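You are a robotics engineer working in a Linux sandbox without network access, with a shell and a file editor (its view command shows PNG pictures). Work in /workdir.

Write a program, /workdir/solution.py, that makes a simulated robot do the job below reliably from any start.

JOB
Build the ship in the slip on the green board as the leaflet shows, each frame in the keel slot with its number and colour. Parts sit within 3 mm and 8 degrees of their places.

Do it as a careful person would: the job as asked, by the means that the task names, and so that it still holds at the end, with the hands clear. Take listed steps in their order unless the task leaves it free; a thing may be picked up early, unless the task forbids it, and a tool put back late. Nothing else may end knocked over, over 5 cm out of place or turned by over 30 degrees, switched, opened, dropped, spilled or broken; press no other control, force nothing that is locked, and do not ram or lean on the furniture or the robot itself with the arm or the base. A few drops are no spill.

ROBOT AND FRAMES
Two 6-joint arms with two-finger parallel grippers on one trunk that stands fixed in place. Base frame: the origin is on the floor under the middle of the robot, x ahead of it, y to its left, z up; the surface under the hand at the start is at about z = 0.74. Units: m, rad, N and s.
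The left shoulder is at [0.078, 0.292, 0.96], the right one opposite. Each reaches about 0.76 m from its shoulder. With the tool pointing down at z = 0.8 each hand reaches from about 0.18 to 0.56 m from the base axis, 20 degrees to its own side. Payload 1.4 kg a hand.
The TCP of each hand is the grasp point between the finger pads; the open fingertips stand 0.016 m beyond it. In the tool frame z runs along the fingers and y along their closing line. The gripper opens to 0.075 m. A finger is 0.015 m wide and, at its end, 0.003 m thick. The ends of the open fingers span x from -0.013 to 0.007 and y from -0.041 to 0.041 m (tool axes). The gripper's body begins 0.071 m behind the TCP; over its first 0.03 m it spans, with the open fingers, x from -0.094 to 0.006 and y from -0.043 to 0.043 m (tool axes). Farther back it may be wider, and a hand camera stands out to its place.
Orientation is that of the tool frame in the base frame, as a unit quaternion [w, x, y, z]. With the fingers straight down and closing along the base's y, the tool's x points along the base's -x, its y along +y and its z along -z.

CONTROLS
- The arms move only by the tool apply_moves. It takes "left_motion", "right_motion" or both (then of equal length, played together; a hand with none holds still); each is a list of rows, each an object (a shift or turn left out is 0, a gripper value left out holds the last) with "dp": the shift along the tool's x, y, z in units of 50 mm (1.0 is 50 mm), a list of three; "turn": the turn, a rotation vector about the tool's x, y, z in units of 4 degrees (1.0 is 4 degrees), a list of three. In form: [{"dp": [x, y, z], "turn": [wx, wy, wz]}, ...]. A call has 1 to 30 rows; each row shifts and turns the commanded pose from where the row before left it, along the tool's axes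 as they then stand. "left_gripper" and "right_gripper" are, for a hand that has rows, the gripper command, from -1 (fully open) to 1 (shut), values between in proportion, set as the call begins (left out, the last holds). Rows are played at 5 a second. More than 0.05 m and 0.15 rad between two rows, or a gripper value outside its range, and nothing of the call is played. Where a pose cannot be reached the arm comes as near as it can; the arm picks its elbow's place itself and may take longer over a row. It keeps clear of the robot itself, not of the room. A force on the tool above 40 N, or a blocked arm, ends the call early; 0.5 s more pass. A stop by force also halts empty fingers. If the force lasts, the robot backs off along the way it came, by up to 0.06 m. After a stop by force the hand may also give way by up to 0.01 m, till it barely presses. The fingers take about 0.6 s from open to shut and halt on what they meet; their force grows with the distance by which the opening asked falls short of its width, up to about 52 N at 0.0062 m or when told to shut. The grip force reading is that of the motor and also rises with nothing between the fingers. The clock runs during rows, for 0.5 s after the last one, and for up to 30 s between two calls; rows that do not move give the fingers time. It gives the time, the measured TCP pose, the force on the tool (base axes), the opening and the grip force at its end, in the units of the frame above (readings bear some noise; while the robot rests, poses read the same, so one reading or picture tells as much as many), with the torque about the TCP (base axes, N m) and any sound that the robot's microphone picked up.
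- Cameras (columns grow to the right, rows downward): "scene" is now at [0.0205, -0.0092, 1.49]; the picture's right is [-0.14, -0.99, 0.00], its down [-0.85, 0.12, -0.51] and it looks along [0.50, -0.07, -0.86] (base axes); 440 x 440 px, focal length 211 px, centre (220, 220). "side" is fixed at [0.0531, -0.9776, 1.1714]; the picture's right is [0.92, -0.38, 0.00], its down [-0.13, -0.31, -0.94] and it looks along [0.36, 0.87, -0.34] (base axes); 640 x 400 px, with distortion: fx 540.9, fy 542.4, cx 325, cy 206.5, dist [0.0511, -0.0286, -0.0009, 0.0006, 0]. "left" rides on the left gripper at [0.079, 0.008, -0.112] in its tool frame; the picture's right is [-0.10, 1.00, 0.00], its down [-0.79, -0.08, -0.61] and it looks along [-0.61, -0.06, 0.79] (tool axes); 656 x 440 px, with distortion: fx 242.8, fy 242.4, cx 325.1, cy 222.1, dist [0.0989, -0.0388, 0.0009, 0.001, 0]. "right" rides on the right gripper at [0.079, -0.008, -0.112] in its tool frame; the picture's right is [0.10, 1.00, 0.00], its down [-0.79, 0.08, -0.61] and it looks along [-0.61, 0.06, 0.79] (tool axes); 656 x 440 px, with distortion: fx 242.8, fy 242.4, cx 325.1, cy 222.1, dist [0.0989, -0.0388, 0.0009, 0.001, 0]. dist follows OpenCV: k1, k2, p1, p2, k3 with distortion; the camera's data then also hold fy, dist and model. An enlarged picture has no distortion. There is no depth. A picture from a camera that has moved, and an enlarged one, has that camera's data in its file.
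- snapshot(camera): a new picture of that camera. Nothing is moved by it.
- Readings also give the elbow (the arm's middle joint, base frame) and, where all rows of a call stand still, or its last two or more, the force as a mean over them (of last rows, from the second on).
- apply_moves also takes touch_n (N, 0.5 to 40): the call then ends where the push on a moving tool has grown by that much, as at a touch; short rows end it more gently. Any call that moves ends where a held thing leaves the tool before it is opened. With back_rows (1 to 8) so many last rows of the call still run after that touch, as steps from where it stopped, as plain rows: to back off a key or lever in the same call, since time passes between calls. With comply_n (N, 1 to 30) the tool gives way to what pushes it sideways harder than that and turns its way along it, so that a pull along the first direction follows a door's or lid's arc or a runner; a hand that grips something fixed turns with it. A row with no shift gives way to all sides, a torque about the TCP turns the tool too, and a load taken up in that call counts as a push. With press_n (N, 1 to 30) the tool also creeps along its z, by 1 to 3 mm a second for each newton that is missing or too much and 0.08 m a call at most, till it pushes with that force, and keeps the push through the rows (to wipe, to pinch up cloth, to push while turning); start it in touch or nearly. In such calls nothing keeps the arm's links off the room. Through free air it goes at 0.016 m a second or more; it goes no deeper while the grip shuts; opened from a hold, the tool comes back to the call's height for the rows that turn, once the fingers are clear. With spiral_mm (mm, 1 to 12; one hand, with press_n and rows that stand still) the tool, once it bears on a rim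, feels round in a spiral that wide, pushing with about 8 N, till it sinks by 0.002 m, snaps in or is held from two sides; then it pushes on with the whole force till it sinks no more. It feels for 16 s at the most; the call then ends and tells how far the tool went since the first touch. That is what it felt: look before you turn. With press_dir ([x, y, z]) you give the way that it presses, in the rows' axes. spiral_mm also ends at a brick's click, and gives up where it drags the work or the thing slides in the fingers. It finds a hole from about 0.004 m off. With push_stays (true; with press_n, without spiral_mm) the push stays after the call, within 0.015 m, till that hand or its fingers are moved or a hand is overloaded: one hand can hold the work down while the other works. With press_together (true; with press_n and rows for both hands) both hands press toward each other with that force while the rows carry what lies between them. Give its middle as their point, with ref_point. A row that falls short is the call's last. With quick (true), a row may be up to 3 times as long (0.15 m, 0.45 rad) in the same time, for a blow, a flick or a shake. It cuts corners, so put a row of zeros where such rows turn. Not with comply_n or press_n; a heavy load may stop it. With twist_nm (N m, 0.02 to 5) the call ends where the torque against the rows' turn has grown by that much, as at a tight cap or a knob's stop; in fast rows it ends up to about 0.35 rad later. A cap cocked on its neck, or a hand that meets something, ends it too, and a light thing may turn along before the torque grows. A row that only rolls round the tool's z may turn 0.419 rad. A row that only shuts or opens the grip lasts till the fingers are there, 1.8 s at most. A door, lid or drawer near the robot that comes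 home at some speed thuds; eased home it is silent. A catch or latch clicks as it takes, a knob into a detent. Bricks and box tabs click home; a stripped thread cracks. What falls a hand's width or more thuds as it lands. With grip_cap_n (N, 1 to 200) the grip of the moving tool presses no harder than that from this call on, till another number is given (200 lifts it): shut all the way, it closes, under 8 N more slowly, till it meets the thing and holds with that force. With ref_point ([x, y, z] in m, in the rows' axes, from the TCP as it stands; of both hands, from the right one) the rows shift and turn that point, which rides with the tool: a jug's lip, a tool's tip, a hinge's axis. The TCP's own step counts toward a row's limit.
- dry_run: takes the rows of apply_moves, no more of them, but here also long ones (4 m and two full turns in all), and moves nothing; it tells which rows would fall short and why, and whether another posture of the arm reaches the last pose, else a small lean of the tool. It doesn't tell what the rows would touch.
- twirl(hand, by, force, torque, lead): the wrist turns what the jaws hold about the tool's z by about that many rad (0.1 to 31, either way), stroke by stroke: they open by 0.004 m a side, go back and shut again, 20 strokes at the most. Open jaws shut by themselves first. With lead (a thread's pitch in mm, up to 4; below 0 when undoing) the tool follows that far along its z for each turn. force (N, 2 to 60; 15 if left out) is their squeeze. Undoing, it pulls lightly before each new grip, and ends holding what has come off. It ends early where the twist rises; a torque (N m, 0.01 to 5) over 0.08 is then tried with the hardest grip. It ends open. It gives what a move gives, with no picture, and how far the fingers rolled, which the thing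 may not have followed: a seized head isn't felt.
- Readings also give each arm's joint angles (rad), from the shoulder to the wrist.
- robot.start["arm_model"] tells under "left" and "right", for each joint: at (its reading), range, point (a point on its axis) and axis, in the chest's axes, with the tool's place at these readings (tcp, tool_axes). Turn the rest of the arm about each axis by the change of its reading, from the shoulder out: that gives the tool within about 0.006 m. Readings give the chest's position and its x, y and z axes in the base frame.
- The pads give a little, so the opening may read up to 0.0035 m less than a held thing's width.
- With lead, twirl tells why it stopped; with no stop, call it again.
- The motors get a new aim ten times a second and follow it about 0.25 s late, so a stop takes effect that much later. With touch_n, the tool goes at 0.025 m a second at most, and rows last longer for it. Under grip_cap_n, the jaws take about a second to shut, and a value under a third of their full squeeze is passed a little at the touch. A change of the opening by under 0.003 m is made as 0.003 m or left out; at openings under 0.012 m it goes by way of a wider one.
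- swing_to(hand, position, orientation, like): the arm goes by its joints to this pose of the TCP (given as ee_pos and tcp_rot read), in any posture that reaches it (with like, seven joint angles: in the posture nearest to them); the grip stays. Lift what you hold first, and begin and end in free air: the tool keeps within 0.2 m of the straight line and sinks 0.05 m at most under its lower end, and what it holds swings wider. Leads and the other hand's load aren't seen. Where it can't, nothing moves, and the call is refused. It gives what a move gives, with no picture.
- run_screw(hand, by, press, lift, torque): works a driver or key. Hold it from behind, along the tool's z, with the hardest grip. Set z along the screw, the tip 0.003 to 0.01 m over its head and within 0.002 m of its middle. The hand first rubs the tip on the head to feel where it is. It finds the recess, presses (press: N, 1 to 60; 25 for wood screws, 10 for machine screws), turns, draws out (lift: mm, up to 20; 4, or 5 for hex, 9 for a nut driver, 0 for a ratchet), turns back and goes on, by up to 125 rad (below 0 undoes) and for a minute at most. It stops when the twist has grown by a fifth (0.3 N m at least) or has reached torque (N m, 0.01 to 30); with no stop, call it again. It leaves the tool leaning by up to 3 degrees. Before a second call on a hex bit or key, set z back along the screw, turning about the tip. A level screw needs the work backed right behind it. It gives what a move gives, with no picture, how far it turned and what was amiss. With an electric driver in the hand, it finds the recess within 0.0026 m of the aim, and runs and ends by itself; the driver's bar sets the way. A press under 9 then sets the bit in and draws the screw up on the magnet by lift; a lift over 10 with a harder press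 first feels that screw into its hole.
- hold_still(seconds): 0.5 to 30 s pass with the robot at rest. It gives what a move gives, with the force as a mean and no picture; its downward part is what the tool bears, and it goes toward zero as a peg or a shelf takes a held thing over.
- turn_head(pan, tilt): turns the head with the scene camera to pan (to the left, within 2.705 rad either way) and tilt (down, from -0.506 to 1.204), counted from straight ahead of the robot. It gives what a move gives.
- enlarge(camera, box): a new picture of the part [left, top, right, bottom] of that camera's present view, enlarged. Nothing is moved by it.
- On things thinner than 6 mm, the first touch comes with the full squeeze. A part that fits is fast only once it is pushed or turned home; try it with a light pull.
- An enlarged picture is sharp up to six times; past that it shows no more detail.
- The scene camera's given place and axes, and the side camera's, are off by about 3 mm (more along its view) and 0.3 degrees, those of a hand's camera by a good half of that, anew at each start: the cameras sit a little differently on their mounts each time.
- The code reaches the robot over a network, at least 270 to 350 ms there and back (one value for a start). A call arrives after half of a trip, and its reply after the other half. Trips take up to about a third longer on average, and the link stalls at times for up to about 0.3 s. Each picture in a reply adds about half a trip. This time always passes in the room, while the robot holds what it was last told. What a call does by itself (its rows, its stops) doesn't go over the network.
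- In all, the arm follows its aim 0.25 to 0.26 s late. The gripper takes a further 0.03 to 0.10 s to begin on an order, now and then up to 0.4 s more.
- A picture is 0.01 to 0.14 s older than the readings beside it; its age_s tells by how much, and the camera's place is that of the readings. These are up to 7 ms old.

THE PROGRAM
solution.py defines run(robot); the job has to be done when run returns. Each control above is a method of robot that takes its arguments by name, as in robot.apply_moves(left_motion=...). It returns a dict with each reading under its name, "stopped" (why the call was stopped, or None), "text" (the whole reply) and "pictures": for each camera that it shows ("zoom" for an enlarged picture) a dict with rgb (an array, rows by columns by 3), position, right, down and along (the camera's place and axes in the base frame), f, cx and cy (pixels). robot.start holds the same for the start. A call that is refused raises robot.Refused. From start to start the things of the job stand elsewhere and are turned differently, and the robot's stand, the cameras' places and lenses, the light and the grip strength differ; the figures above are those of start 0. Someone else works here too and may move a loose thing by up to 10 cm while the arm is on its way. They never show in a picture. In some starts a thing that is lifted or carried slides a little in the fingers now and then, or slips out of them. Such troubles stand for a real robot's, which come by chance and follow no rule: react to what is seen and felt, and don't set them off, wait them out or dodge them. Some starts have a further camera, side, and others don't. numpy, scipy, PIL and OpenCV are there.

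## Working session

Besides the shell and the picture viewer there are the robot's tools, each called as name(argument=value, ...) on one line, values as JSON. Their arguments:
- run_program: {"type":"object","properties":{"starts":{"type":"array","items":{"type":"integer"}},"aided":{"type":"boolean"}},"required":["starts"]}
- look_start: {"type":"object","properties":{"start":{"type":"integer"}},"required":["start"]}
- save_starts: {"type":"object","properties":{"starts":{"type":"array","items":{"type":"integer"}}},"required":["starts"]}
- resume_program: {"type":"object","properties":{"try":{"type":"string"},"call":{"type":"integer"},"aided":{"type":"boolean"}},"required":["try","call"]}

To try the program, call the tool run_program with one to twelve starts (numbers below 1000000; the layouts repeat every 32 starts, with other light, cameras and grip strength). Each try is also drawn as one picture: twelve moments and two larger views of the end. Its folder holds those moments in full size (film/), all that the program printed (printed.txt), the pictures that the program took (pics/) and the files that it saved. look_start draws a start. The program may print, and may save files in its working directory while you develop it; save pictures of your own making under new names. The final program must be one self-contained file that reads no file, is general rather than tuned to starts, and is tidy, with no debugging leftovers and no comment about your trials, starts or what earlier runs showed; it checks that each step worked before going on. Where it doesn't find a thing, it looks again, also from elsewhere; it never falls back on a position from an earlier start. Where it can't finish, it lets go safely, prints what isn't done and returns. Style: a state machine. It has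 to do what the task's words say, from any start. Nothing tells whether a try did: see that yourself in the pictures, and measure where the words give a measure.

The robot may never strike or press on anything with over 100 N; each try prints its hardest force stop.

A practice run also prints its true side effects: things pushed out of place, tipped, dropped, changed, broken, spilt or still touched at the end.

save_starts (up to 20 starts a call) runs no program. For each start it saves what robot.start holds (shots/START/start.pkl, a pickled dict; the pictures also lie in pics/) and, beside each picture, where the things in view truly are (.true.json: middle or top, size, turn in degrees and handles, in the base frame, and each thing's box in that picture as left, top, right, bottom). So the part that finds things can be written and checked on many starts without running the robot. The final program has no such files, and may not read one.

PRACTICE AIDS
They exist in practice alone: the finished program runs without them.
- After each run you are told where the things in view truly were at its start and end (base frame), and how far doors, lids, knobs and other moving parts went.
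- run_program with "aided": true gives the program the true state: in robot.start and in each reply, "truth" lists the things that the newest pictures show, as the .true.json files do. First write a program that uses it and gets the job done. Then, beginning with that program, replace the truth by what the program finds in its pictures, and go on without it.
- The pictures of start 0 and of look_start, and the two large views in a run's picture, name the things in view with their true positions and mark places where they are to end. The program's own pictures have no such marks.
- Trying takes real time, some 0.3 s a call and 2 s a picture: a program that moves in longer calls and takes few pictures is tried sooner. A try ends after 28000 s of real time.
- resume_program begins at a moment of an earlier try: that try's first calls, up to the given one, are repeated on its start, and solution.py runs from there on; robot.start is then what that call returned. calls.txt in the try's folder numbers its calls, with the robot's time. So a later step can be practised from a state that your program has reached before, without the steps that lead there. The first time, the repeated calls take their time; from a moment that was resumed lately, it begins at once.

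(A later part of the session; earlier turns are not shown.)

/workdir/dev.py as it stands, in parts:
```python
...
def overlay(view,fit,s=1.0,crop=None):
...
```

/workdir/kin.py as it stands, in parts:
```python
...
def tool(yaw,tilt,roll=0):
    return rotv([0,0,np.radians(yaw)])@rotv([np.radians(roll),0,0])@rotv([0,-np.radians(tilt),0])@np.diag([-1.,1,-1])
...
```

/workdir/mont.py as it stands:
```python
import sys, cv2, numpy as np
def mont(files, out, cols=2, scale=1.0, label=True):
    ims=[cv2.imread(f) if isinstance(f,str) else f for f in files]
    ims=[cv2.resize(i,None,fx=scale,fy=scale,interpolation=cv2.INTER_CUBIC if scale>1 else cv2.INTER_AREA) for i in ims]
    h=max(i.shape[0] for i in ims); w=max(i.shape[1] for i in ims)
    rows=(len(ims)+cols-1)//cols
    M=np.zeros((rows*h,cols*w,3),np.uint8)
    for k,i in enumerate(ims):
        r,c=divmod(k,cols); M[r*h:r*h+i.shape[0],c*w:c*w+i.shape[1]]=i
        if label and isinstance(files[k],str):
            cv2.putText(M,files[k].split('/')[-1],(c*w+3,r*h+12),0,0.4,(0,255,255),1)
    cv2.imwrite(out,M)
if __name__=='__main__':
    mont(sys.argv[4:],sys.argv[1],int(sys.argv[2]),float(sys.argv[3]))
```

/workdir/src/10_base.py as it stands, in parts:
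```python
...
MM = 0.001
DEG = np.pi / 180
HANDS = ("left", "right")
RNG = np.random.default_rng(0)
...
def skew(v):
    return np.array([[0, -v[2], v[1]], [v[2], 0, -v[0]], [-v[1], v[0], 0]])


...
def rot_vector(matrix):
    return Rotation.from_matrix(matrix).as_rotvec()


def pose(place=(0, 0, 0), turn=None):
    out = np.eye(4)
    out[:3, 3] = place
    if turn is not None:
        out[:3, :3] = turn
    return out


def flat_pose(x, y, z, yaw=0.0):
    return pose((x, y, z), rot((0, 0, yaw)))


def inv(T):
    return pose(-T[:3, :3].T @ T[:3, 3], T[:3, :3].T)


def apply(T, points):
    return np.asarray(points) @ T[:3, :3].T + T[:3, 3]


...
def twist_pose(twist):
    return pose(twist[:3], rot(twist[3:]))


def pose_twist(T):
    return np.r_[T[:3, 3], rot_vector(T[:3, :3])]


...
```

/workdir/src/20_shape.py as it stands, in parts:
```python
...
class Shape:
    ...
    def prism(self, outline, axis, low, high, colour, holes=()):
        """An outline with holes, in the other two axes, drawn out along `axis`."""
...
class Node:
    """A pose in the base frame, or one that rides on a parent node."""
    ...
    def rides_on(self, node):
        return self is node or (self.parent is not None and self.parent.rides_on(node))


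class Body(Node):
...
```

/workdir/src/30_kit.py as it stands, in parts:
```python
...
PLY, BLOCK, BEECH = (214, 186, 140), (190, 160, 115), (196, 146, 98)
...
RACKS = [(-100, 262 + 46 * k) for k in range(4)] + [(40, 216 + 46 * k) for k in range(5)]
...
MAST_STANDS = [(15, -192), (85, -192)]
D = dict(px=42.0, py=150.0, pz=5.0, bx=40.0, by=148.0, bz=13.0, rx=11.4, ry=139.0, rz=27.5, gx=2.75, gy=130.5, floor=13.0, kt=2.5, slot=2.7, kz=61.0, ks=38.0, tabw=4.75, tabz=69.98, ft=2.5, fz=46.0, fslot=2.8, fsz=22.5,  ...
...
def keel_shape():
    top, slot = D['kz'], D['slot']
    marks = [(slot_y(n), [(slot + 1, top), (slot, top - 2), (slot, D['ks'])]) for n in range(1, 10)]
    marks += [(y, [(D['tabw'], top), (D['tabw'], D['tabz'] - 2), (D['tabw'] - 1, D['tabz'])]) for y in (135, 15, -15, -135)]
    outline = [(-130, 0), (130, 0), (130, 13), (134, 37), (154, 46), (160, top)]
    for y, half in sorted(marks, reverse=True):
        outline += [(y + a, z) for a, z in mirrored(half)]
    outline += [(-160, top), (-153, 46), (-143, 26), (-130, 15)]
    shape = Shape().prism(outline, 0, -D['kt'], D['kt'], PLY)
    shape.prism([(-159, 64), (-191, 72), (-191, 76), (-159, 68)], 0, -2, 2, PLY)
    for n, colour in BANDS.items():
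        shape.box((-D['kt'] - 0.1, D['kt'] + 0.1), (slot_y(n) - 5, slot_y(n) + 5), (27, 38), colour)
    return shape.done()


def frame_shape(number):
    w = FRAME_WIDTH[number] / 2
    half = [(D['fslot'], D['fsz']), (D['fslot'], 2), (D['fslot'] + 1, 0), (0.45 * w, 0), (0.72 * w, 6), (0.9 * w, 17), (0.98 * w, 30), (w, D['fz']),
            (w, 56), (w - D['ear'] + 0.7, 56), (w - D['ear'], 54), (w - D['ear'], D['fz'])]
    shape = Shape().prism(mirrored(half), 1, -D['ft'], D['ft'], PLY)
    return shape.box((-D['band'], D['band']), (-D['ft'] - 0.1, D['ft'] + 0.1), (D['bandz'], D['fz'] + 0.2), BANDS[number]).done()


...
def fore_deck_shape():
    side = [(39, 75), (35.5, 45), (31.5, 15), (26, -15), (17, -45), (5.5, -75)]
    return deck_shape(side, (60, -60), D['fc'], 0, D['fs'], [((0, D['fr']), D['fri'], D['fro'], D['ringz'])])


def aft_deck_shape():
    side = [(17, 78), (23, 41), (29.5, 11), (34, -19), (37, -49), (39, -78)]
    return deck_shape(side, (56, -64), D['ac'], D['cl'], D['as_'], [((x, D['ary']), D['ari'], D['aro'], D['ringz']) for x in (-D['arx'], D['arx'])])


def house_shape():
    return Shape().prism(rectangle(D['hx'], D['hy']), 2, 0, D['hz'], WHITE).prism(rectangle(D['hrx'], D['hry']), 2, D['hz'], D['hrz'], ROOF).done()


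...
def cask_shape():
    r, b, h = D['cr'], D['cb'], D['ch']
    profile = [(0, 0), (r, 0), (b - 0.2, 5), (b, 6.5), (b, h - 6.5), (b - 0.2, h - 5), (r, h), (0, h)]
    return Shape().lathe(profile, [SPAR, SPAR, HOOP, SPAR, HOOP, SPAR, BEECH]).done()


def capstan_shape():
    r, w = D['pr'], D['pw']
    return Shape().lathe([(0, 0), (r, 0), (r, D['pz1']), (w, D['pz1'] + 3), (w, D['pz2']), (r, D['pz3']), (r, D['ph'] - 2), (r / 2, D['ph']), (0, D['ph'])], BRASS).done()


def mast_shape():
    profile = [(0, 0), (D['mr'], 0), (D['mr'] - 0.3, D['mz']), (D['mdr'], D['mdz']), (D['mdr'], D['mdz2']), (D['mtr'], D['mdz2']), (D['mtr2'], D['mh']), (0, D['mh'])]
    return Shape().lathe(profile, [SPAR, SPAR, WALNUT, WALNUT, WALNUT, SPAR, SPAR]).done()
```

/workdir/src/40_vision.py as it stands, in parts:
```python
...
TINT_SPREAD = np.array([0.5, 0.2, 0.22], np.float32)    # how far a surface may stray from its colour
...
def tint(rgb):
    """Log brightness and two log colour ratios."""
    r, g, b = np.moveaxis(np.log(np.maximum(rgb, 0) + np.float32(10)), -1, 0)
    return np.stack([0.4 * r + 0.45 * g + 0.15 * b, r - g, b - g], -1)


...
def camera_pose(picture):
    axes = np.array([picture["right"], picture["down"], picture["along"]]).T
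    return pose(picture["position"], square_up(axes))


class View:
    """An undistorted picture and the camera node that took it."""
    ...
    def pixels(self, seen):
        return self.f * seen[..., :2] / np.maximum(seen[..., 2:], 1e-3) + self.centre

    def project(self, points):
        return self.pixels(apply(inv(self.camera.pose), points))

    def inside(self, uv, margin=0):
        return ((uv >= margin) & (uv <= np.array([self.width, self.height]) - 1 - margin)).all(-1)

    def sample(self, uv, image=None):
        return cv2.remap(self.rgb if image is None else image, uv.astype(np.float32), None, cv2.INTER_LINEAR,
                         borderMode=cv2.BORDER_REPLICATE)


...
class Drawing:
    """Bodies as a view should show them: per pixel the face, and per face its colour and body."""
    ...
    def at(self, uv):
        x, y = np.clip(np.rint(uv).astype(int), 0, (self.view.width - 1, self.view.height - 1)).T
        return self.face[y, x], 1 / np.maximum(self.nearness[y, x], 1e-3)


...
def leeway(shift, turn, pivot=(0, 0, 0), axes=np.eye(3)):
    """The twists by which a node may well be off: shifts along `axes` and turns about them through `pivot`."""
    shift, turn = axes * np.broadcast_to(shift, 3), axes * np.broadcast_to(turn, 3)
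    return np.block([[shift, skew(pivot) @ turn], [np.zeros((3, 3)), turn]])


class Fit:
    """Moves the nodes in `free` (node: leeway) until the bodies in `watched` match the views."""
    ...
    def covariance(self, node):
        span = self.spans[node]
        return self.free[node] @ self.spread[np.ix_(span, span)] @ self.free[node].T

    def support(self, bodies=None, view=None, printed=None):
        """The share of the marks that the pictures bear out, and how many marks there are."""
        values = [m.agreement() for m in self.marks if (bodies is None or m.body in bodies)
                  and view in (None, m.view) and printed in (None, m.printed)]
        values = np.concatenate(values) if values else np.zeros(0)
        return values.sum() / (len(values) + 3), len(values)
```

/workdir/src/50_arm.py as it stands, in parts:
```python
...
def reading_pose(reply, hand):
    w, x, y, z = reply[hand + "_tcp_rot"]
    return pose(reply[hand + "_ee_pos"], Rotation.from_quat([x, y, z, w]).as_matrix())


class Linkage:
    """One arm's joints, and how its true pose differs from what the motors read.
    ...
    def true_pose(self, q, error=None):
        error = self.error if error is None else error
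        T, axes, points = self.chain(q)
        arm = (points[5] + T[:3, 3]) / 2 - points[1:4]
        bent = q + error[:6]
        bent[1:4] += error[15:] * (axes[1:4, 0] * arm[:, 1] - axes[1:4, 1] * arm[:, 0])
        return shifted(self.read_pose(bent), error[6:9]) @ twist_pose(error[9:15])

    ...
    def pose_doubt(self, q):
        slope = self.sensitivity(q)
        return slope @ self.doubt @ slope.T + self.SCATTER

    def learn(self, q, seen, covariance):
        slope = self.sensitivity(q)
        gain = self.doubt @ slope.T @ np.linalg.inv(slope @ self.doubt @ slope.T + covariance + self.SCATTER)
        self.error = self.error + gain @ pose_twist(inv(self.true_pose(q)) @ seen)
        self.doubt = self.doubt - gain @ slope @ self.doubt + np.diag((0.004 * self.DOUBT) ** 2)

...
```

View /workdir/v/a.png

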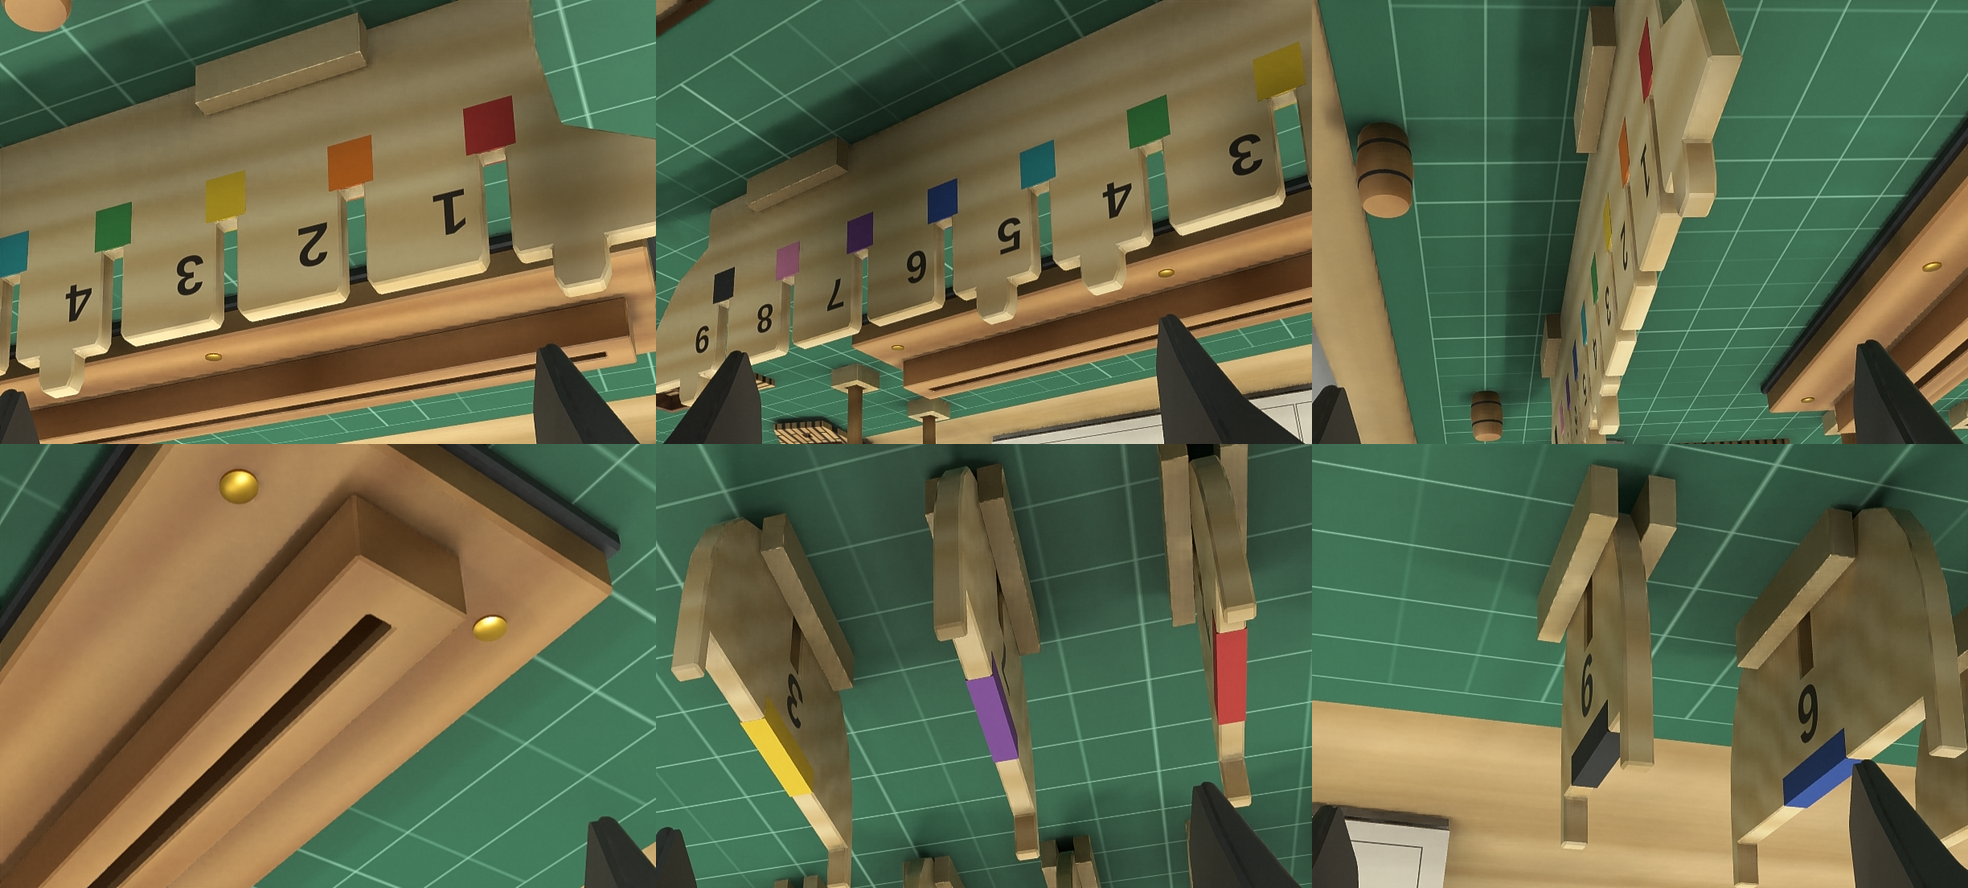

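View /workdir/v/b.png

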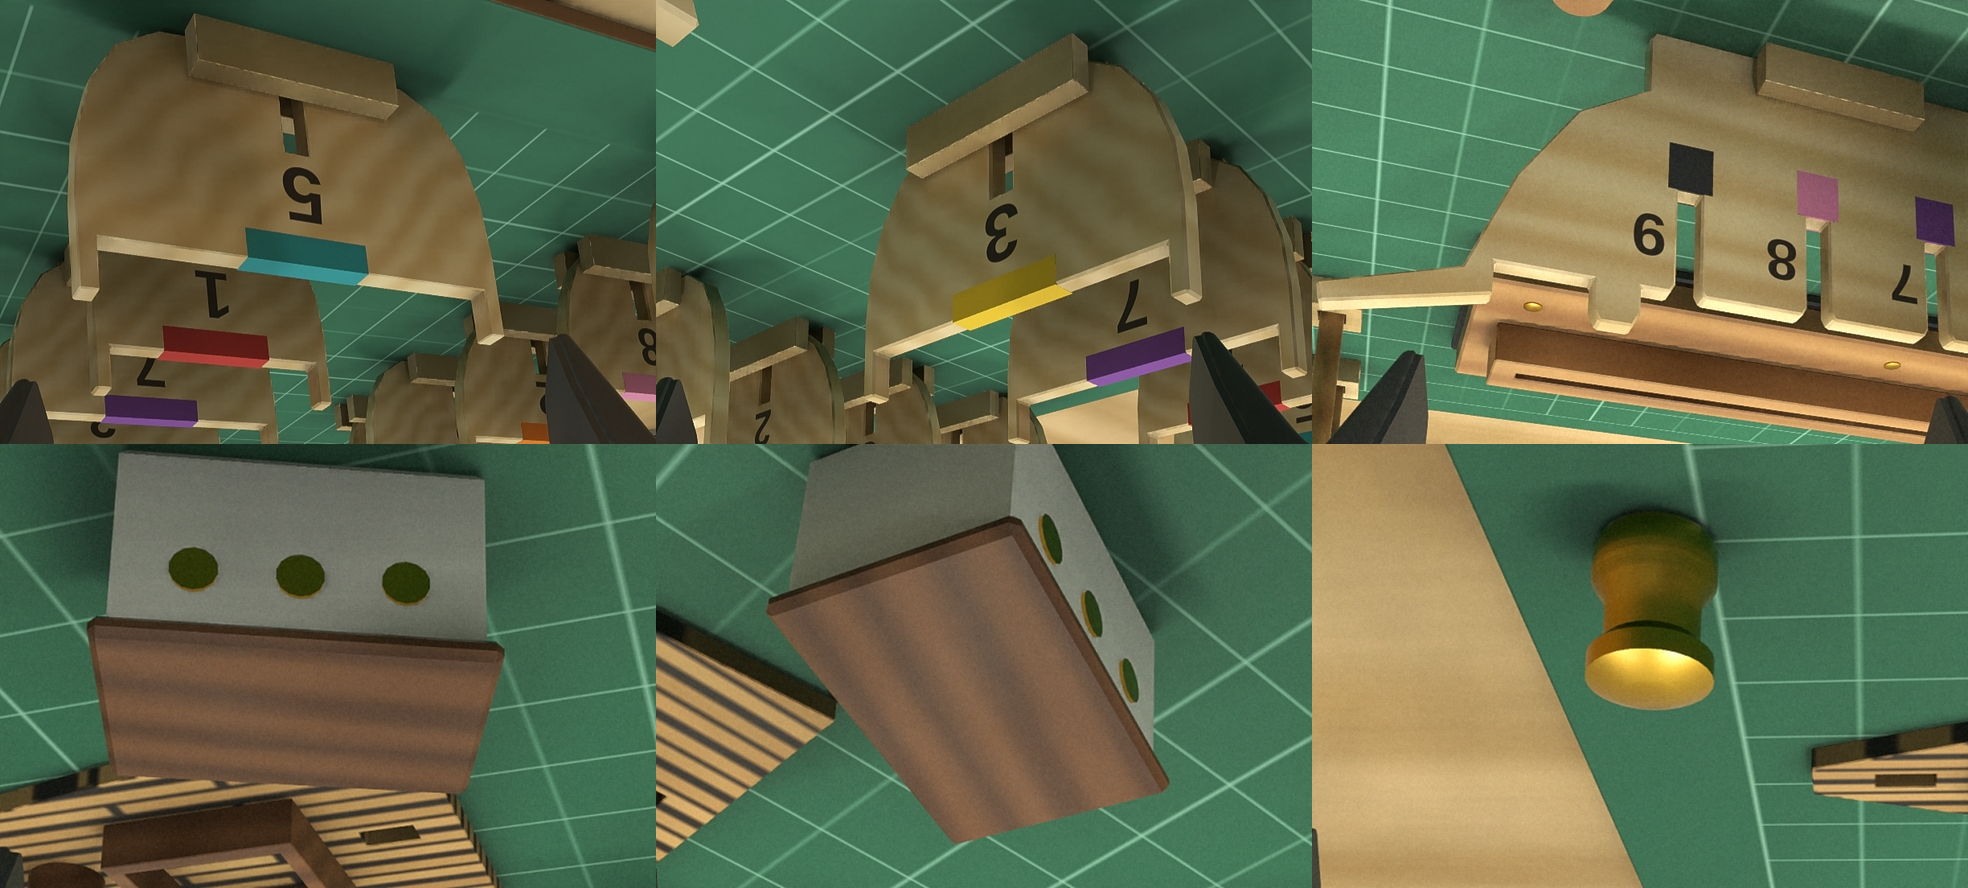

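View /workdir/v/c.png

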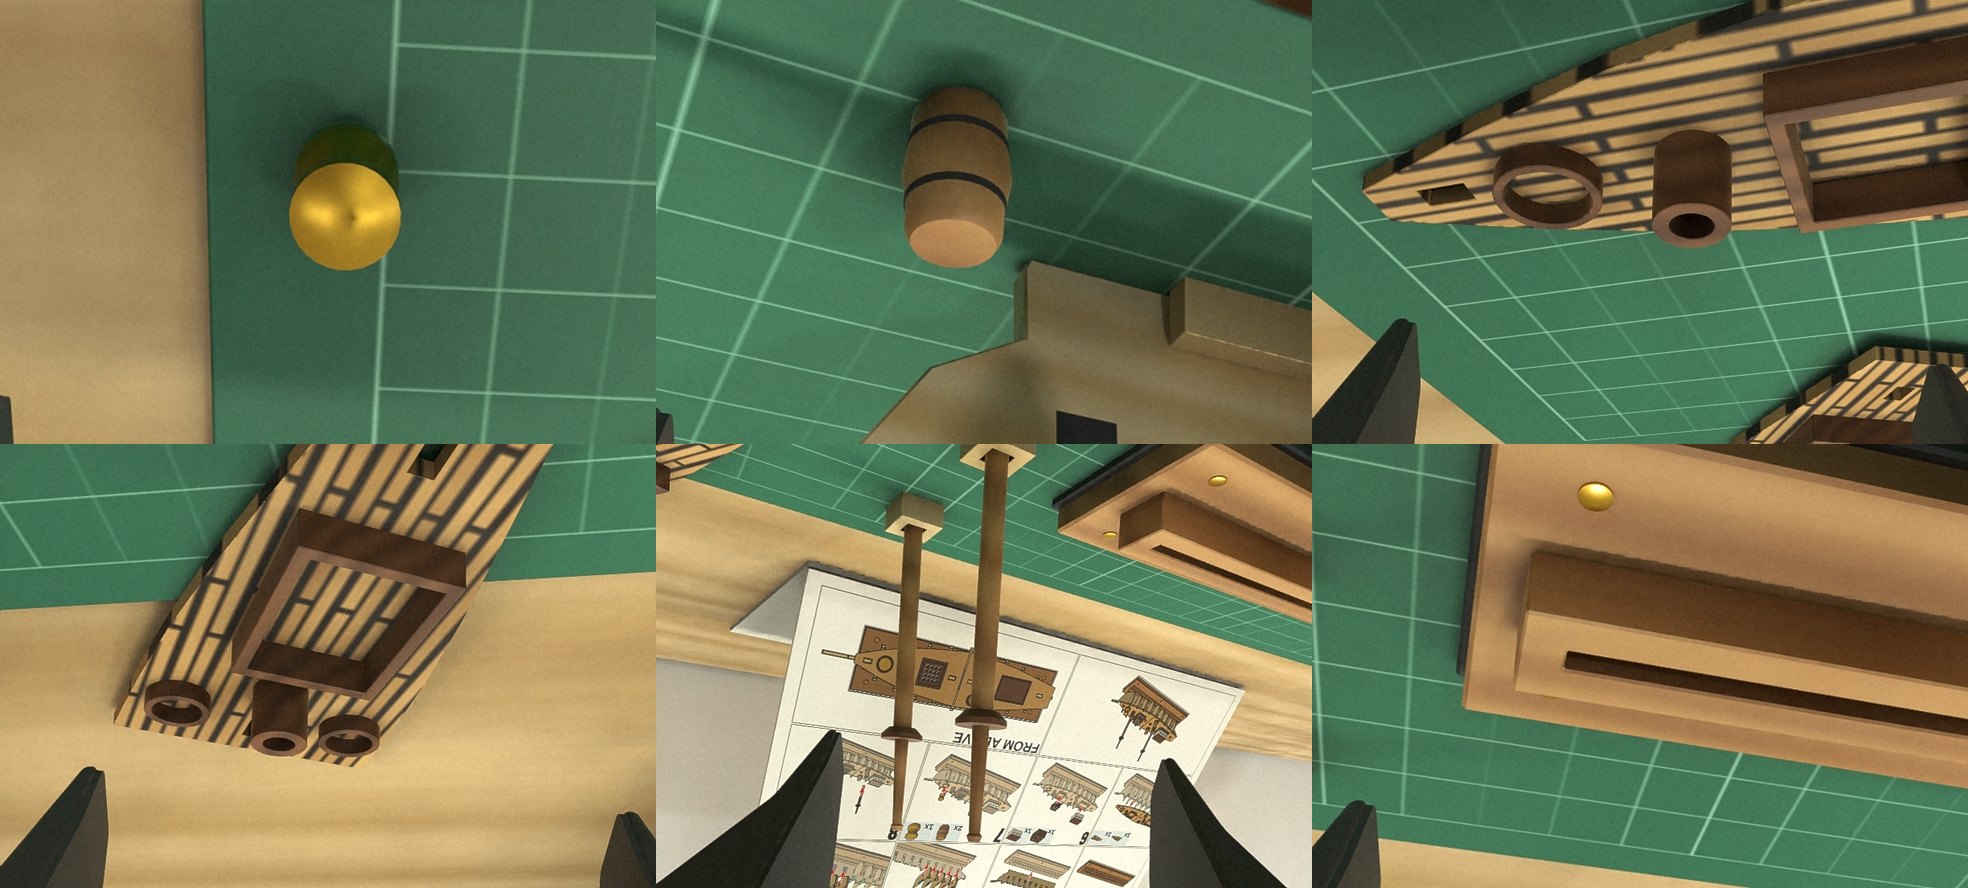

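```bash
cd /workdir; cat >> src/40_vision.py <<'EOF'
def match_colours(view, bodies, basis):
    """Moves a camera that may be far off, within its leeway, to where the drawn colours fit best."""
    drawing = Drawing(view, bodies)
    uv = RNG.random((2500, 2)) * (view.width - 1, view.height - 1)
    face, depth = drawing.at(uv)
    fixed = np.array([body.parent is None or not view.camera.rides_on(body.parent) for body in bodies] + [False])
    keep = fixed[drawing.owners[face]]
    points = (np.c_[(uv - view.centre) / view.f, np.ones(len(uv))] * depth[:, None])[keep]
    expected = tint(drawing.colours[face[keep]])
    free = (fixed[drawing.owners[drawing.face]] | (drawing.face == 0)).astype(np.float32)
    seen = tint(cv2.GaussianBlur(view.rgb, (0, 0), 1.5) / view.gain)
    middle, spread = np.zeros(basis.shape[1]), np.eye(basis.shape[1])
    for count in (1200, 500, 400, 300, 300, 300, 300):
        tries = RNG.multivariate_normal(middle, spread, count)
        twists = tries @ basis.T
        uv = view.pixels((points - twists[:, None, :3]) @ Rotation.from_rotvec(twists[:, 3:]).as_matrix())
        weight = view.inside(uv) * view.sample(uv, free)
        stray = np.sum(((view.sample(uv, seen) - expected) / TINT_SPREAD) ** 2, 2)
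        score = np.sum(weight / (1 + stray / 3), 1) / (weight.sum(1) + 20) - 0.0005 * np.sum(tries ** 2, 1)
        best = tries[np.argsort(-score)[:30]]
        middle, spread = best.mean(0), 1.5 * np.cov(best.T)
    view.camera.local = view.camera.local @ twist_pose(basis @ middle)


EOF
cat > t5.py <<'EOF'
from dev import *
st,log=pickle.load(open('runs/007_start1/log.pkl','rb'))
O=np.array([0.52,-0.036,0.745])
def world():
    B={}
    for n,f in [('board',board_shape),('bench',bench_shape),('slip',slip_shape),('stands',stands_shape)]: B[n]=Body(f(),pose(O))
    B['keel']=Body(keel_shape(),pose(O+[-.14,.005,0]))
    for n,(x,y) in zip([3,7,1,5,9,6,2,8,4],RACKS): B[n]=Body(frame_shape(n),pose(O+[x*MM,y*MM,0]))
    B['aft']=Body(aft_deck_shape(),flat_pose(.648,-.351,.745,(-29+90)*DEG)); B['fore']=Body(fore_deck_shape(),flat_pose(.48,-.348,.745))
    B['house']=Body(house_shape(),flat_pose(.401,-.276,.745,(-112+90)*DEG))
    B['capstan']=Body(capstan_shape(),flat_pose(.41,-.442,.745)); B['cask']=Body(cask_shape(),flat_pose(.35,-.181,.745))
    for k,(x,y) in enumerate(MAST_STANDS): B['mast%d'%k]=Body(mast_shape(),pose(O+[x*MM,y*MM,0]))
    return B
def qof(r,h): return np.array(r[h+'_joint angles'])[Linkage.JOINTS]
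if __name__=='__main__':
    B=world(); bodies=list(B.values()); watched=bodies[:1]+bodies[2:]
    K={h:Linkage(st,h) for h in HANDS}; out={}; ims=[]
    for i,(tag,h,r,pics) in enumerate(log):
        if tag not in('look','own','portrait') or h not in HANDS: continue
        q=qof(r,h); Tr=reading_pose(r,h); M=inv(Tr)@camera_pose(pics[0])
        t=time.time()
        T0=K[h].true_pose(q); tool=Node(T0); cam=Node(M,tool); v=View(pics[0],cam); z=View(pics[1],cam)
        C=K[h].pose_doubt(q); basis=np.linalg.cholesky(C); sd=np.sqrt(np.diag(C))
        wide=sd[:3].max()+0.2*sd[3:].max()
        if wide>0.008:
            A=np.block([[M[:3,:3].T,-M[:3,:3].T@skew(M[:3,3])],[np.zeros((3,3)),M[:3,:3].T]])
            match_colours(v,bodies,A@basis); tool.local=cam.pose@inv(M); cam.local=M
            T1=tool.local
            f=Fit([v],bodies,watched,{tool:leeway(.003,.015)},[.008,.003,.0015],40)
        else:
            T1=T0; f=Fit([v],bodies,watched,{tool:basis*1.5},[min(2.5*wide,.008),.003,.0015],40)
        f=Fit([v,z],bodies,watched,{tool:leeway(.002,.006)},[.002,.001],1)
        e=pose_twist(inv(T0)@tool.local); e1=pose_twist(inv(T1)@tool.local); e0=pose_twist(inv(Tr)@tool.local)
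        print(i,h,round(wide*1e3,1),np.array([f.support(view=w,printed=pr)[0] for w in (v,z) for pr in (False,True)]),'pred',e[:3]*1e3,e[3:]/DEG,'coarse',e1[:3]*1e3,e1[3:]/DEG,'raw',e0[:3]*1e3,e0[3:]/DEG,round(time.time()-t,1))
        if f.support(printed=False)[0]>0.3: K[h].learn(q,tool.local,f.covariance(tool))
        out[i]=cam.pose; ims.append(overlay(v,f))
    pickle.dump(out,open('loc007.pkl','wb')); mont([ims[i] for i in (0,1,8,9,17,19)],'v/a.png',3)
    for h in HANDS: print(K[h].error[:6]/DEG,K[h].error[6:12]*1e3,K[h].error[12:15]/DEG,K[h].error[15:])
EOF
python3 t5.py
```

```text
0 left 36.5 [0.69 0.72 0.7  0.69] pred [-0.16 -7.1  -5.43] [ 1.67 -1.93 -1.63] coarse [-1.01 -1.77  1.88] [-0.54  0.03 -0.36] raw [ 0.34 -6.94 -5.03] [ 1.65 -1.89 -1.56] 0.8
1 left 2.9 [0.72 0.69 0.69 0.58] pred [2.04 0.44 2.  ] [-0.21  0.2   0.1 ] coarse [2.04 0.44 2.  ] [-0.21  0.2   0.1 ] raw [ 0.88 -8.02 -4.01] [ 1.48 -1.78 -1.5 ] 0.3
2 left 5.4 [0.7  0.8  0.64 0.71] pred [-1.76  0.33 -1.09] [-0.57 -0.28  0.06] coarse [-1.76  0.33 -1.09] [-0.57 -0.28  0.06] raw [-4.51 -2.72 -3.23] [-1.29 -2.17  0.11] 0.3
3 left 3.1 [0.68 0.81 0.69 0.68] pred [-0.94  0.74 -2.71] [ 0.04 -0.1  -0.29] coarse [-0.94  0.74 -2.71] [ 0.04 -0.1  -0.29] raw [-1.44 -1.56 -3.28] [-0.21 -2.65 -0.93] 0.3
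4 left 2.8 [0.74 0.73 0.78 0.82] pred [-1.75 -0.77 -1.34] [ 0.3  -0.23 -0.14] coarse [-1.75 -0.77 -1.34] [ 0.3  -0.23 -0.14] raw [-2.08 -1.53 -5.18] [ 1.   -2.9  -1.16] 0.3
5 left 2.2 [0.74 0.86 0.79 0.84] pred [-0.7  -0.1  -1.34] [ 0.54 -0.11 -0.03] coarse [-0.7  -0.1  -1.34] [ 0.54 -0.11 -0.03] raw [ 0.01 -2.19 -5.71] [ 2.4  -1.24 -2.08] 0.3
6 left 2.4 [0.58 0.55 0.76 0.72] pred [-1.64  0.21 -0.3 ] [ 0.05 -0.43 -0.34] coarse [-1.64  0.21 -0.3 ] [ 0.05 -0.43 -0.34] raw [ 0.2   3.32 -6.96] [-2.33 -1.86  0.26] 0.3
7 left 2.3 [0.67 0.78 0.7  0.87] pred [0.06 1.67 0.86] [ 0.18 -0.08 -0.22] coarse [0.06 1.67 0.86] [ 0.18 -0.08 -0.22] raw [ 3.45 -1.33 -4.79] [ 2.27  0.68 -2.93] 0.3
8 right 30.7 [0.59 0.68 0.64 0.74] pred [-0.13  3.71 -4.58] [-0.73 -1.9   1.99] coarse [-1.29 -1.71  1.85] [-0.22  0.14 -0.07] raw [-0.46  3.53 -4.6 ] [-0.79 -1.99  2.04] 0.8
9 right 3.8 [0.63 0.6  0.62 0.56] pred [0.3  2.17 0.25] [-0.02 -0.3   0.28] coarse [0.3  2.17 0.25] [-0.02 -0.3   0.28] raw [-0.69  3.3  -3.84] [-1.28 -1.8   2.62] 0.3
10 right 4.2 [0.49 0.7  0.52 0.61] pred [-0.34  0.86 -1.51] [ 0.18 -0.29  0.26] coarse [-0.34  0.86 -1.51] [ 0.18 -0.29  0.26] raw [-0.16  1.16 -4.21] [ 1.13 -1.85  1.61] 0.3
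11 right 2.8 [0.63 0.63 0.49 0.94] pred [-0.8  -1.64 -1.5 ] [-0.36 -0.01  0.35] coarse [-0.8  -1.64 -1.5 ] [-0.36 -0.01  0.35] raw [-2.9  -2.45 -5.7 ] [-0.23 -2.17  1.83] 0.3
12 right 3.5 [0.65 0.72 0.42 0.93] pred [-0.82 -1.44  2.65] [-0.62 -0.15  0.42] coarse [-0.82 -1.44  2.65] [-0.62 -0.15  0.42] raw [ 0.46 -2.86 -0.84] [-0.25 -2.44  2.26] 0.3
13 right 1.8 [0.44 0.55 0.6  0.67] pred [ 0.43 -1.16 -0.57] [ 0.21  0.18 -0.17] coarse [ 0.43 -1.16 -0.57] [ 0.21  0.18 -0.17] raw [-1.07  3.09 -5.33] [-0.47 -2.    2.03] 0.3
14 right 1.9 [0.67 0.78 0.51 0.88] pred [-0.15  0.11 -0.48] [-0.04  0.07  0.15] coarse [-0.15  0.11 -0.48] [-0.04  0.07  0.15] raw [-2.18 -0.24 -4.78] [-0.94 -1.81  2.4 ] 0.3
15 right 1.9 [0.57 0.74 0.53 0.71] pred [ 0.8   1.12 -0.49] [0.11 0.13 0.07] coarse [ 0.8   1.12 -0.49] [0.11 0.13 0.07] raw [ 0.4   0.52 -2.53] [-0.28 -2.17  2.14] 0.3
16 right 2.4 [0.66 0.8  0.37 0.52] pred [ 0.31 -1.4   0.27] [-0.25  0.17  0.02] coarse [ 0.31 -1.4   0.27] [-0.25  0.17  0.02] raw [-1.43 -1.95 -4.47] [-0.9  -1.84  2.19] 0.2
17 right 1.9 [0.55 0.7  0.76 0.84] pred [ 0.01 -1.34 -0.59] [0.08 0.03 0.06] coarse [ 0.01 -1.34 -0.59] [0.08 0.03 0.06] raw [-2.4   0.37 -7.79] [ 0.32 -1.91  1.23] 0.3
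18 right 1.7 [0.61 0.75 0.73 0.84] pred [ 0.8  -0.05  0.71] [-0.04 -0.11 -0.34] coarse [ 0.8  -0.05  0.71] [-0.04 -0.11 -0.34] raw [ 0.4   2.32 -3.89] [-0.79 -1.94  1.96] 0.3
19 right 2.0 [0.51 0.7  0.29 0.51] pred [ 0.12 -1.79  2.04] [ 0.43 -0.2  -0.05] coarse [ 0.12 -1.79  2.04] [ 0.43 -0.2  -0.05] raw [1.2  2.65 0.03] [-1.14 -1.72  2.15] 0.4
20 left 2.0 [0.72 0.76 0.68 0.39] pred [-0.34  0.04 -0.3 ] [-0.35  0.25 -0.02] coarse [-0.34  0.04 -0.3 ] [-0.35  0.25 -0.02] raw [-4.24 -1.71 -3.25] [-1.82 -1.72  0.26] 0.3
22 right 1.8 [0.61 0.74 0.28 0.68] pred [ 0.34 -0.12  1.23] [ 0.25 -0.3  -0.02] coarse [ 0.34 -0.12  1.23] [ 0.25 -0.3  -0.02] raw [1.22 3.08 0.13] [-1.16 -1.75  2.15] 0.4
23 left 1.8 [0.72 0.76 0.69 0.44] pred [-0.06 -0.2  -0.07] [-0.09  0.39 -0.01] coarse [-0.06 -0.2  -0.07] [-0.09  0.39 -0.01] raw [-4.33 -1.81 -3.09] [-1.81 -1.72  0.28] 0.3
25 right 2.1 [0.49 0.69 0.33 0.52] pred [-0.03 -0.9   1.67] [-0.35 -0.2   0.09] coarse [-0.03 -0.9   1.67] [-0.35 -0.2   0.09] raw [ 1.19  1.33 -0.71] [-2.31 -0.22  2.17] 0.3
26 left 1.7 [0.7  0.73 0.67 0.48] pred [ 0.15 -0.27  0.09] [-0.1   0.28 -0.08] coarse [ 0.15 -0.27  0.09] [-0.1   0.28 -0.08] raw [-4.22 -1.85 -3.06] [-1.8  -1.73  0.29] 0.3
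28 right 2.0 [0.33 0.77 0.27 0.75] pred [ 1.65 -0.86  0.93] [0.27 0.26 0.27] coarse [ 1.65 -0.86  0.93] [0.27 0.26 0.27] raw [-0.35  3.51  0.27] [ 1.09 -1.55  2.34] 0.3
29 left 1.6 [0.71 0.75 0.67 0.52] pred [-0.08 -0.4  -0.56] [-0.17  0.22 -0.03] coarse [-0.08 -0.4  -0.56] [-0.17  0.22 -0.03] raw [-4.22 -1.82 -3.2 ] [-1.8  -1.71  0.27] 0.3
[-0.25 -0.63 -0.42 -2.53 -1.23  1.05] [-9.21  2.06  1.17  0.94  0.75 -0.56] [-0.17  0.02 -0.03] [-0.02 -0.04 -0.01]
[-0.1  -0.16  0.23 -2.19 -0.28  2.  ] [-6.85 -2.64  1.1   0.61  0.39 -0.97] [-0.15 -0.14  0.02] [ 0.   -0.02  0.01]
```

```bash
cd /workdir; cat > t6.py <<'EOF'
from t5 import *
L=pickle.load(open('loc007.pkl','rb')); B=world(); bodies=list(B.values())
V={i:[View(p,Node(L[i])) for p in log[i][3]] for i in L}
for i in V: V[i][1].camera=V[i][0].camera
def refit(name,idx,shift=.002,turn=.03,pivot=(0,0,0)):
    b=B[name]; f=Fit([V[i][1] for i in idx],bodies,[b],{b:leeway(shift,turn,pivot)},[.004,.002,.001,.001],30)
    print(name,f.support(),(b.pose[:3,3]-O)*1e3,rot_vector(b.pose[:3,:3])/DEG)
def ortho(v,body,origin,a,b,ra,rb,s=6,edges=True,step=10):
    A,Bb=np.meshgrid(np.arange(ra[0],ra[1],1/s),np.arange(rb[1],rb[0],-1/s))
    P=(np.array(origin)+A[...,None]*np.array(a)+Bb[...,None]*np.array(b))*MM
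    uv=v.project(apply(body.pose,P)); im=v.sample(uv); im[~v.inside(uv)]=0
    im=np.clip(255*(np.clip(im,0,255)/255)**0.7,0,255).astype(np.uint8)[:,:,::-1].copy()
    px=lambda p:(int(round((p@a-np.dot(origin,a)-ra[0])*s*8)),int(round((rb[1]-(p@b-np.dot(origin,b)))*s*8)))
    if edges:
        n=np.cross(a,b)
        for e in body.shape.edges:
            p,q=e[:3]*1e3,e[3:6]*1e3
            if max(abs((p-origin)@n),abs((q-origin)@n))<0.6: cv2.line(im,px(p),px(q),(255,0,0),1,cv2.LINE_AA,3)
    for x in range(int(np.ceil(ra[0]/step))*step,ra[1],step):
        cv2.putText(im,str(x),(int((x-ra[0])*s)+2,10),0,.35,(0,255,255)); im[::6,int((x-ra[0])*s)]=(0,255,255)
    for y in range(int(np.ceil(rb[0]/step))*step,rb[1],step):
        r=min(int((rb[1]-y)*s),len(im)-1); cv2.putText(im,str(y),(2,r-2),0,.35,(0,255,255)); im[r,::6]=(0,255,255)
    return im
X,Y,Z=np.eye(3)
if __name__=='__main__':
    refit('keel',[0,1,2]); 
    a=ortho(V[0][1],B['keel'],(-2.5,0,0),Y,Z,(60,170),(-5,80),8); a2=ortho(V[0][0],B['keel'],(-2.5,0,0),Y,Z,(60,170),(-5,80),8)
    refit('keel',[8,13])
    b=ortho(V[8][1],B['keel'],(-2.5,0,0),Y,Z,(-200,-90),(-5,80),8)
    refit(5,[6]); refit(3,[4,7])
    c=ortho(V[6][1],B[5],(0,2.5,0),X,Z,(-55,55),(-5,62),8); d=ortho(V[7][1],B[3],(0,-2.5,0),X,Z,(-55,55),(-5,62),8)
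    mont([a,b,c,d],'v/a.png',2); cv2.imwrite('v/b.png',a2)
EOF
python3 t6.py
```

```text
keel (np.float64(0.7330456297377536), 1025) [-140.03    5.03    0.16] [0.03 0.06 0.02]
keel (np.float64(0.6018182315199466), 409) [-139.94    3.68    1.05] [-0.4  -1.17 -0.85]
5 (np.float64(0.778987218985227), 208) [-100.95  402.43    0.8 ] [ 1.23  0.24 -0.38]
3 (np.float64(0.7734176482496429), 315) [-99.91 262.7   -0.16] [ 0.91 -0.18 -0.06]
```

View /workdir/v/a.png

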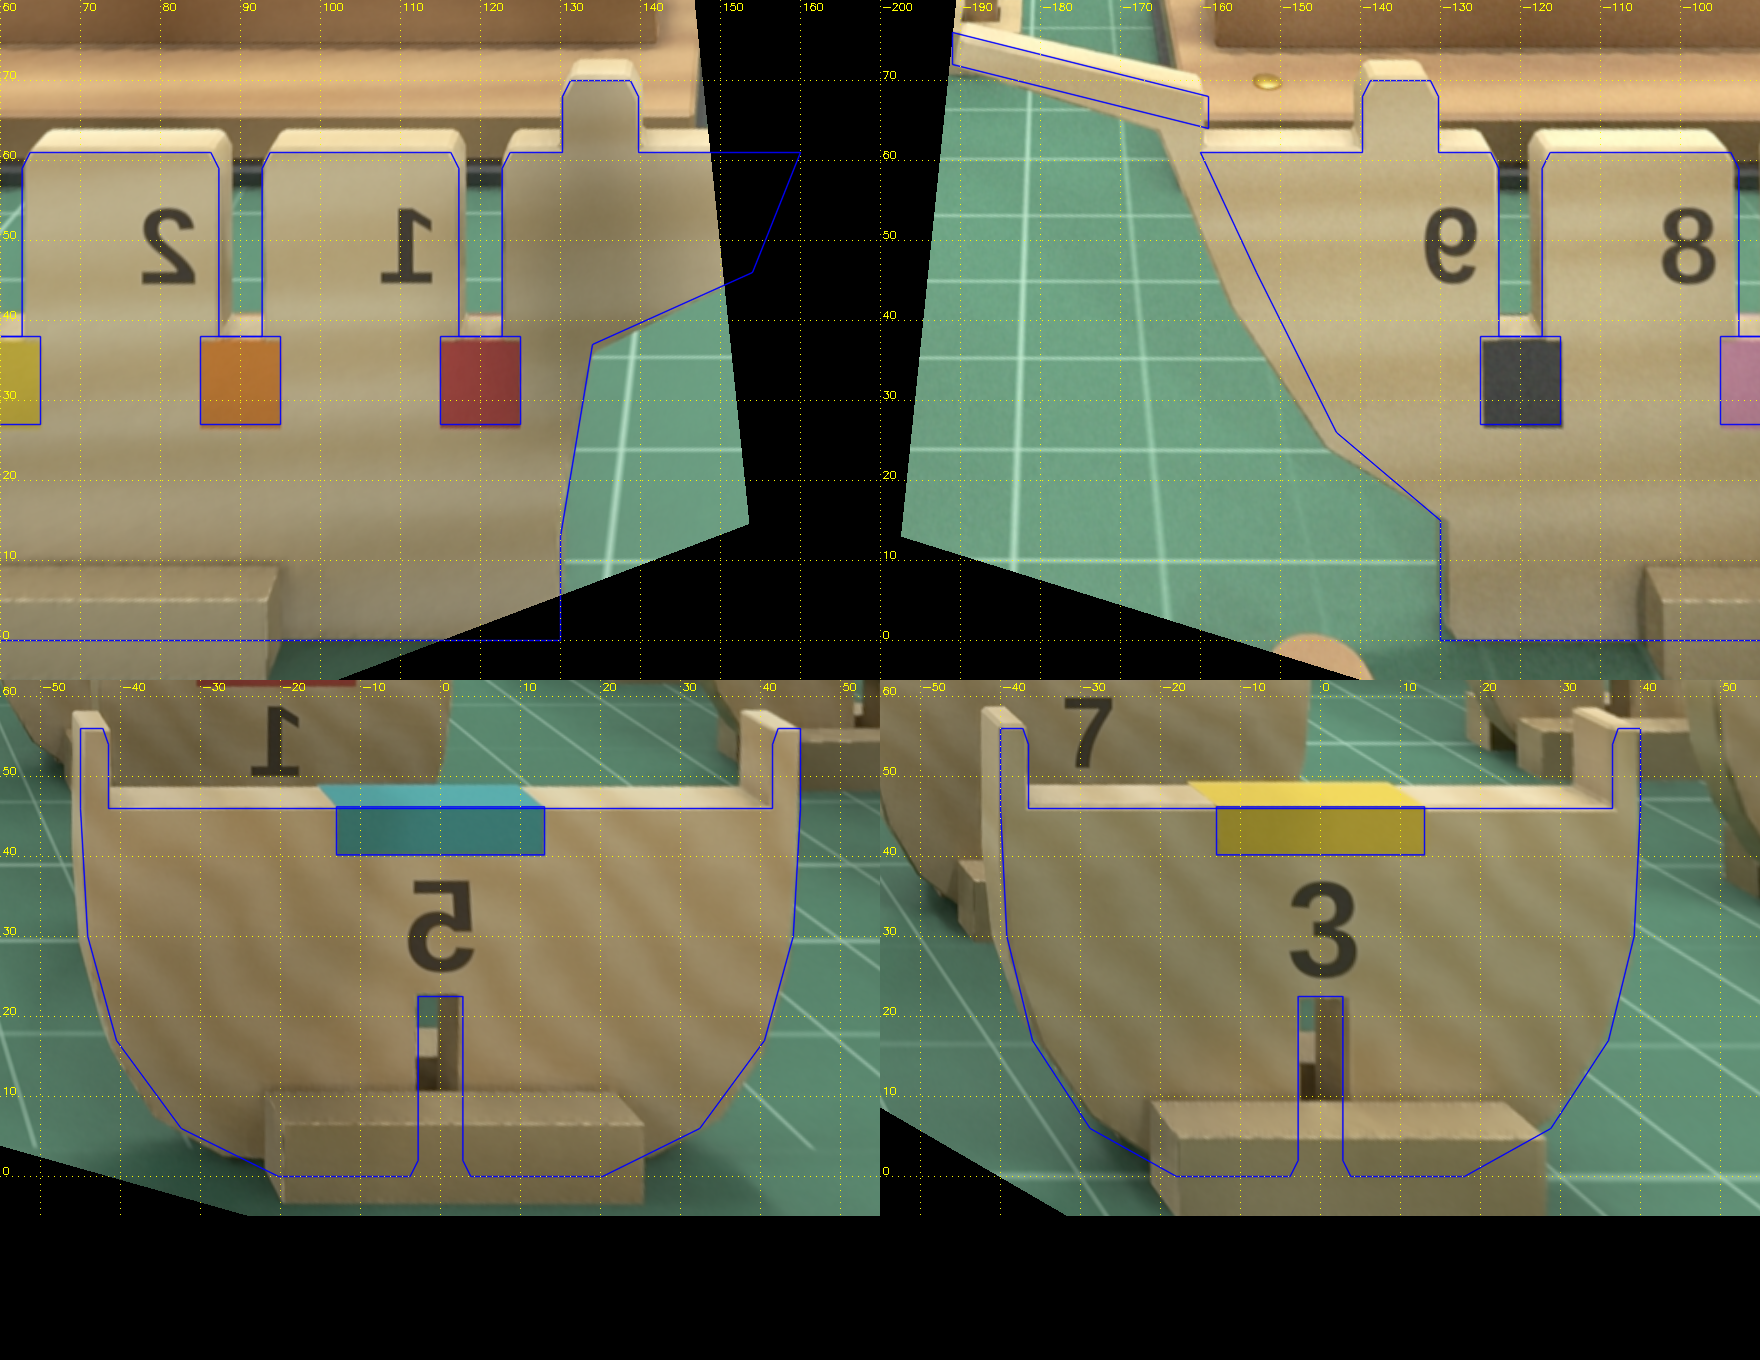

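```bash
cd /workdir; python3 - <<'EOF'
import re
s=open('src/30_kit.py').read()
s=s.replace("outline = [(-130, 0), (130, 0), (130, 13), (134, 37), (154, 46), (160, top)]","outline = [(-130, 2), (-128.5, 0), (128.5, 0), (130, 2), (130, 13), (134, 36.5), (154, 45.5), (160, top)]")
s=s.replace("outline += [(-160, top), (-153, 46), (-143, 26), (-130, 15)]","outline += [(-160, top), (-160, 68), (-191, 76), (-191, 71.5), (-165, 64), (-156, 42), (-145, 24), (-130, 15)]")
s=s.replace("    shape.prism([(-159, 64), (-191, 72), (-191, 76), (-159, 68)], 0, -2, 2, PLY)\n","")
s=s.replace("(27, 38), colour)","(26.7, 37.7), colour)")
s=s.replace("(0.45 * w, 0), (0.72 * w, 6), (0.9 * w, 17), (0.98 * w, 30), (w, D['fz']),","(0.3 * w, 0.2), (0.6 * w, 3), (0.77 * w, 8), (0.9 * w, 17), (0.975 * w, 30), (w, D['fz']),")
open('src/30_kit.py','w').write(s)
EOF
cat > t7.py <<'EOF'
from t6 import *
def ov(i,names,s=1.5,crop=None,k=1):
    v=V[i][k]; f=Fit([v],bodies,[B[n] for n in names],{},[.001]); return overlay(v,f,s,crop)
refit('house',[9,10],(.003,.003,.0001),(.001,.001,.05)); refit('capstan',[11,12],(.003,.003,.0001),.0001); refit('cask',[13],(.003,.003,.00001),.0001)
refit('fore',[14,15],(.003,.003,.0001),(.001,.001,.03)); refit('aft',[16],.003,.04); refit('mast0',[17],(.001,.001,.0001),(.02,.02,.0001))
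ims=[ov(9,['house']),ov(11,['capstan'],3,(180,40,500,300)),ov(13,['cask'],3,(150,40,470,300)),ov(14,['fore']),ov(16,['aft']),ov(3,['slip'])]
mont(ims,'v/a.png',2)
EOF
python3 t7.py
```

```text
house (np.float64(0.5691166419832215), 489) [-118.89 -240.14   -0.01] [ -0.04  -0.04 -22.01]
capstan (np.float64(0.5901302185152834), 221) [-109.69 -407.01    0.17] [-0. -0.  0.]
cask (np.float64(0.8873624937467192), 159) [-169.94 -145.09   -0.  ] [-0. -0.  0.]
fore (np.float64(0.614615246600071), 987) [ -39.92 -312.62   -0.06] [-0.03  0.09  0.04]
aft (np.float64(0.6385857797798581), 423) [ 128.2  -316.      0.06] [ 1.81  2.84 61.64]
mast0 (np.float64(0.8178608323862923), 37) [  15.   -192.03   -0.  ] [ 0.04 -0.23 -0.  ]
```

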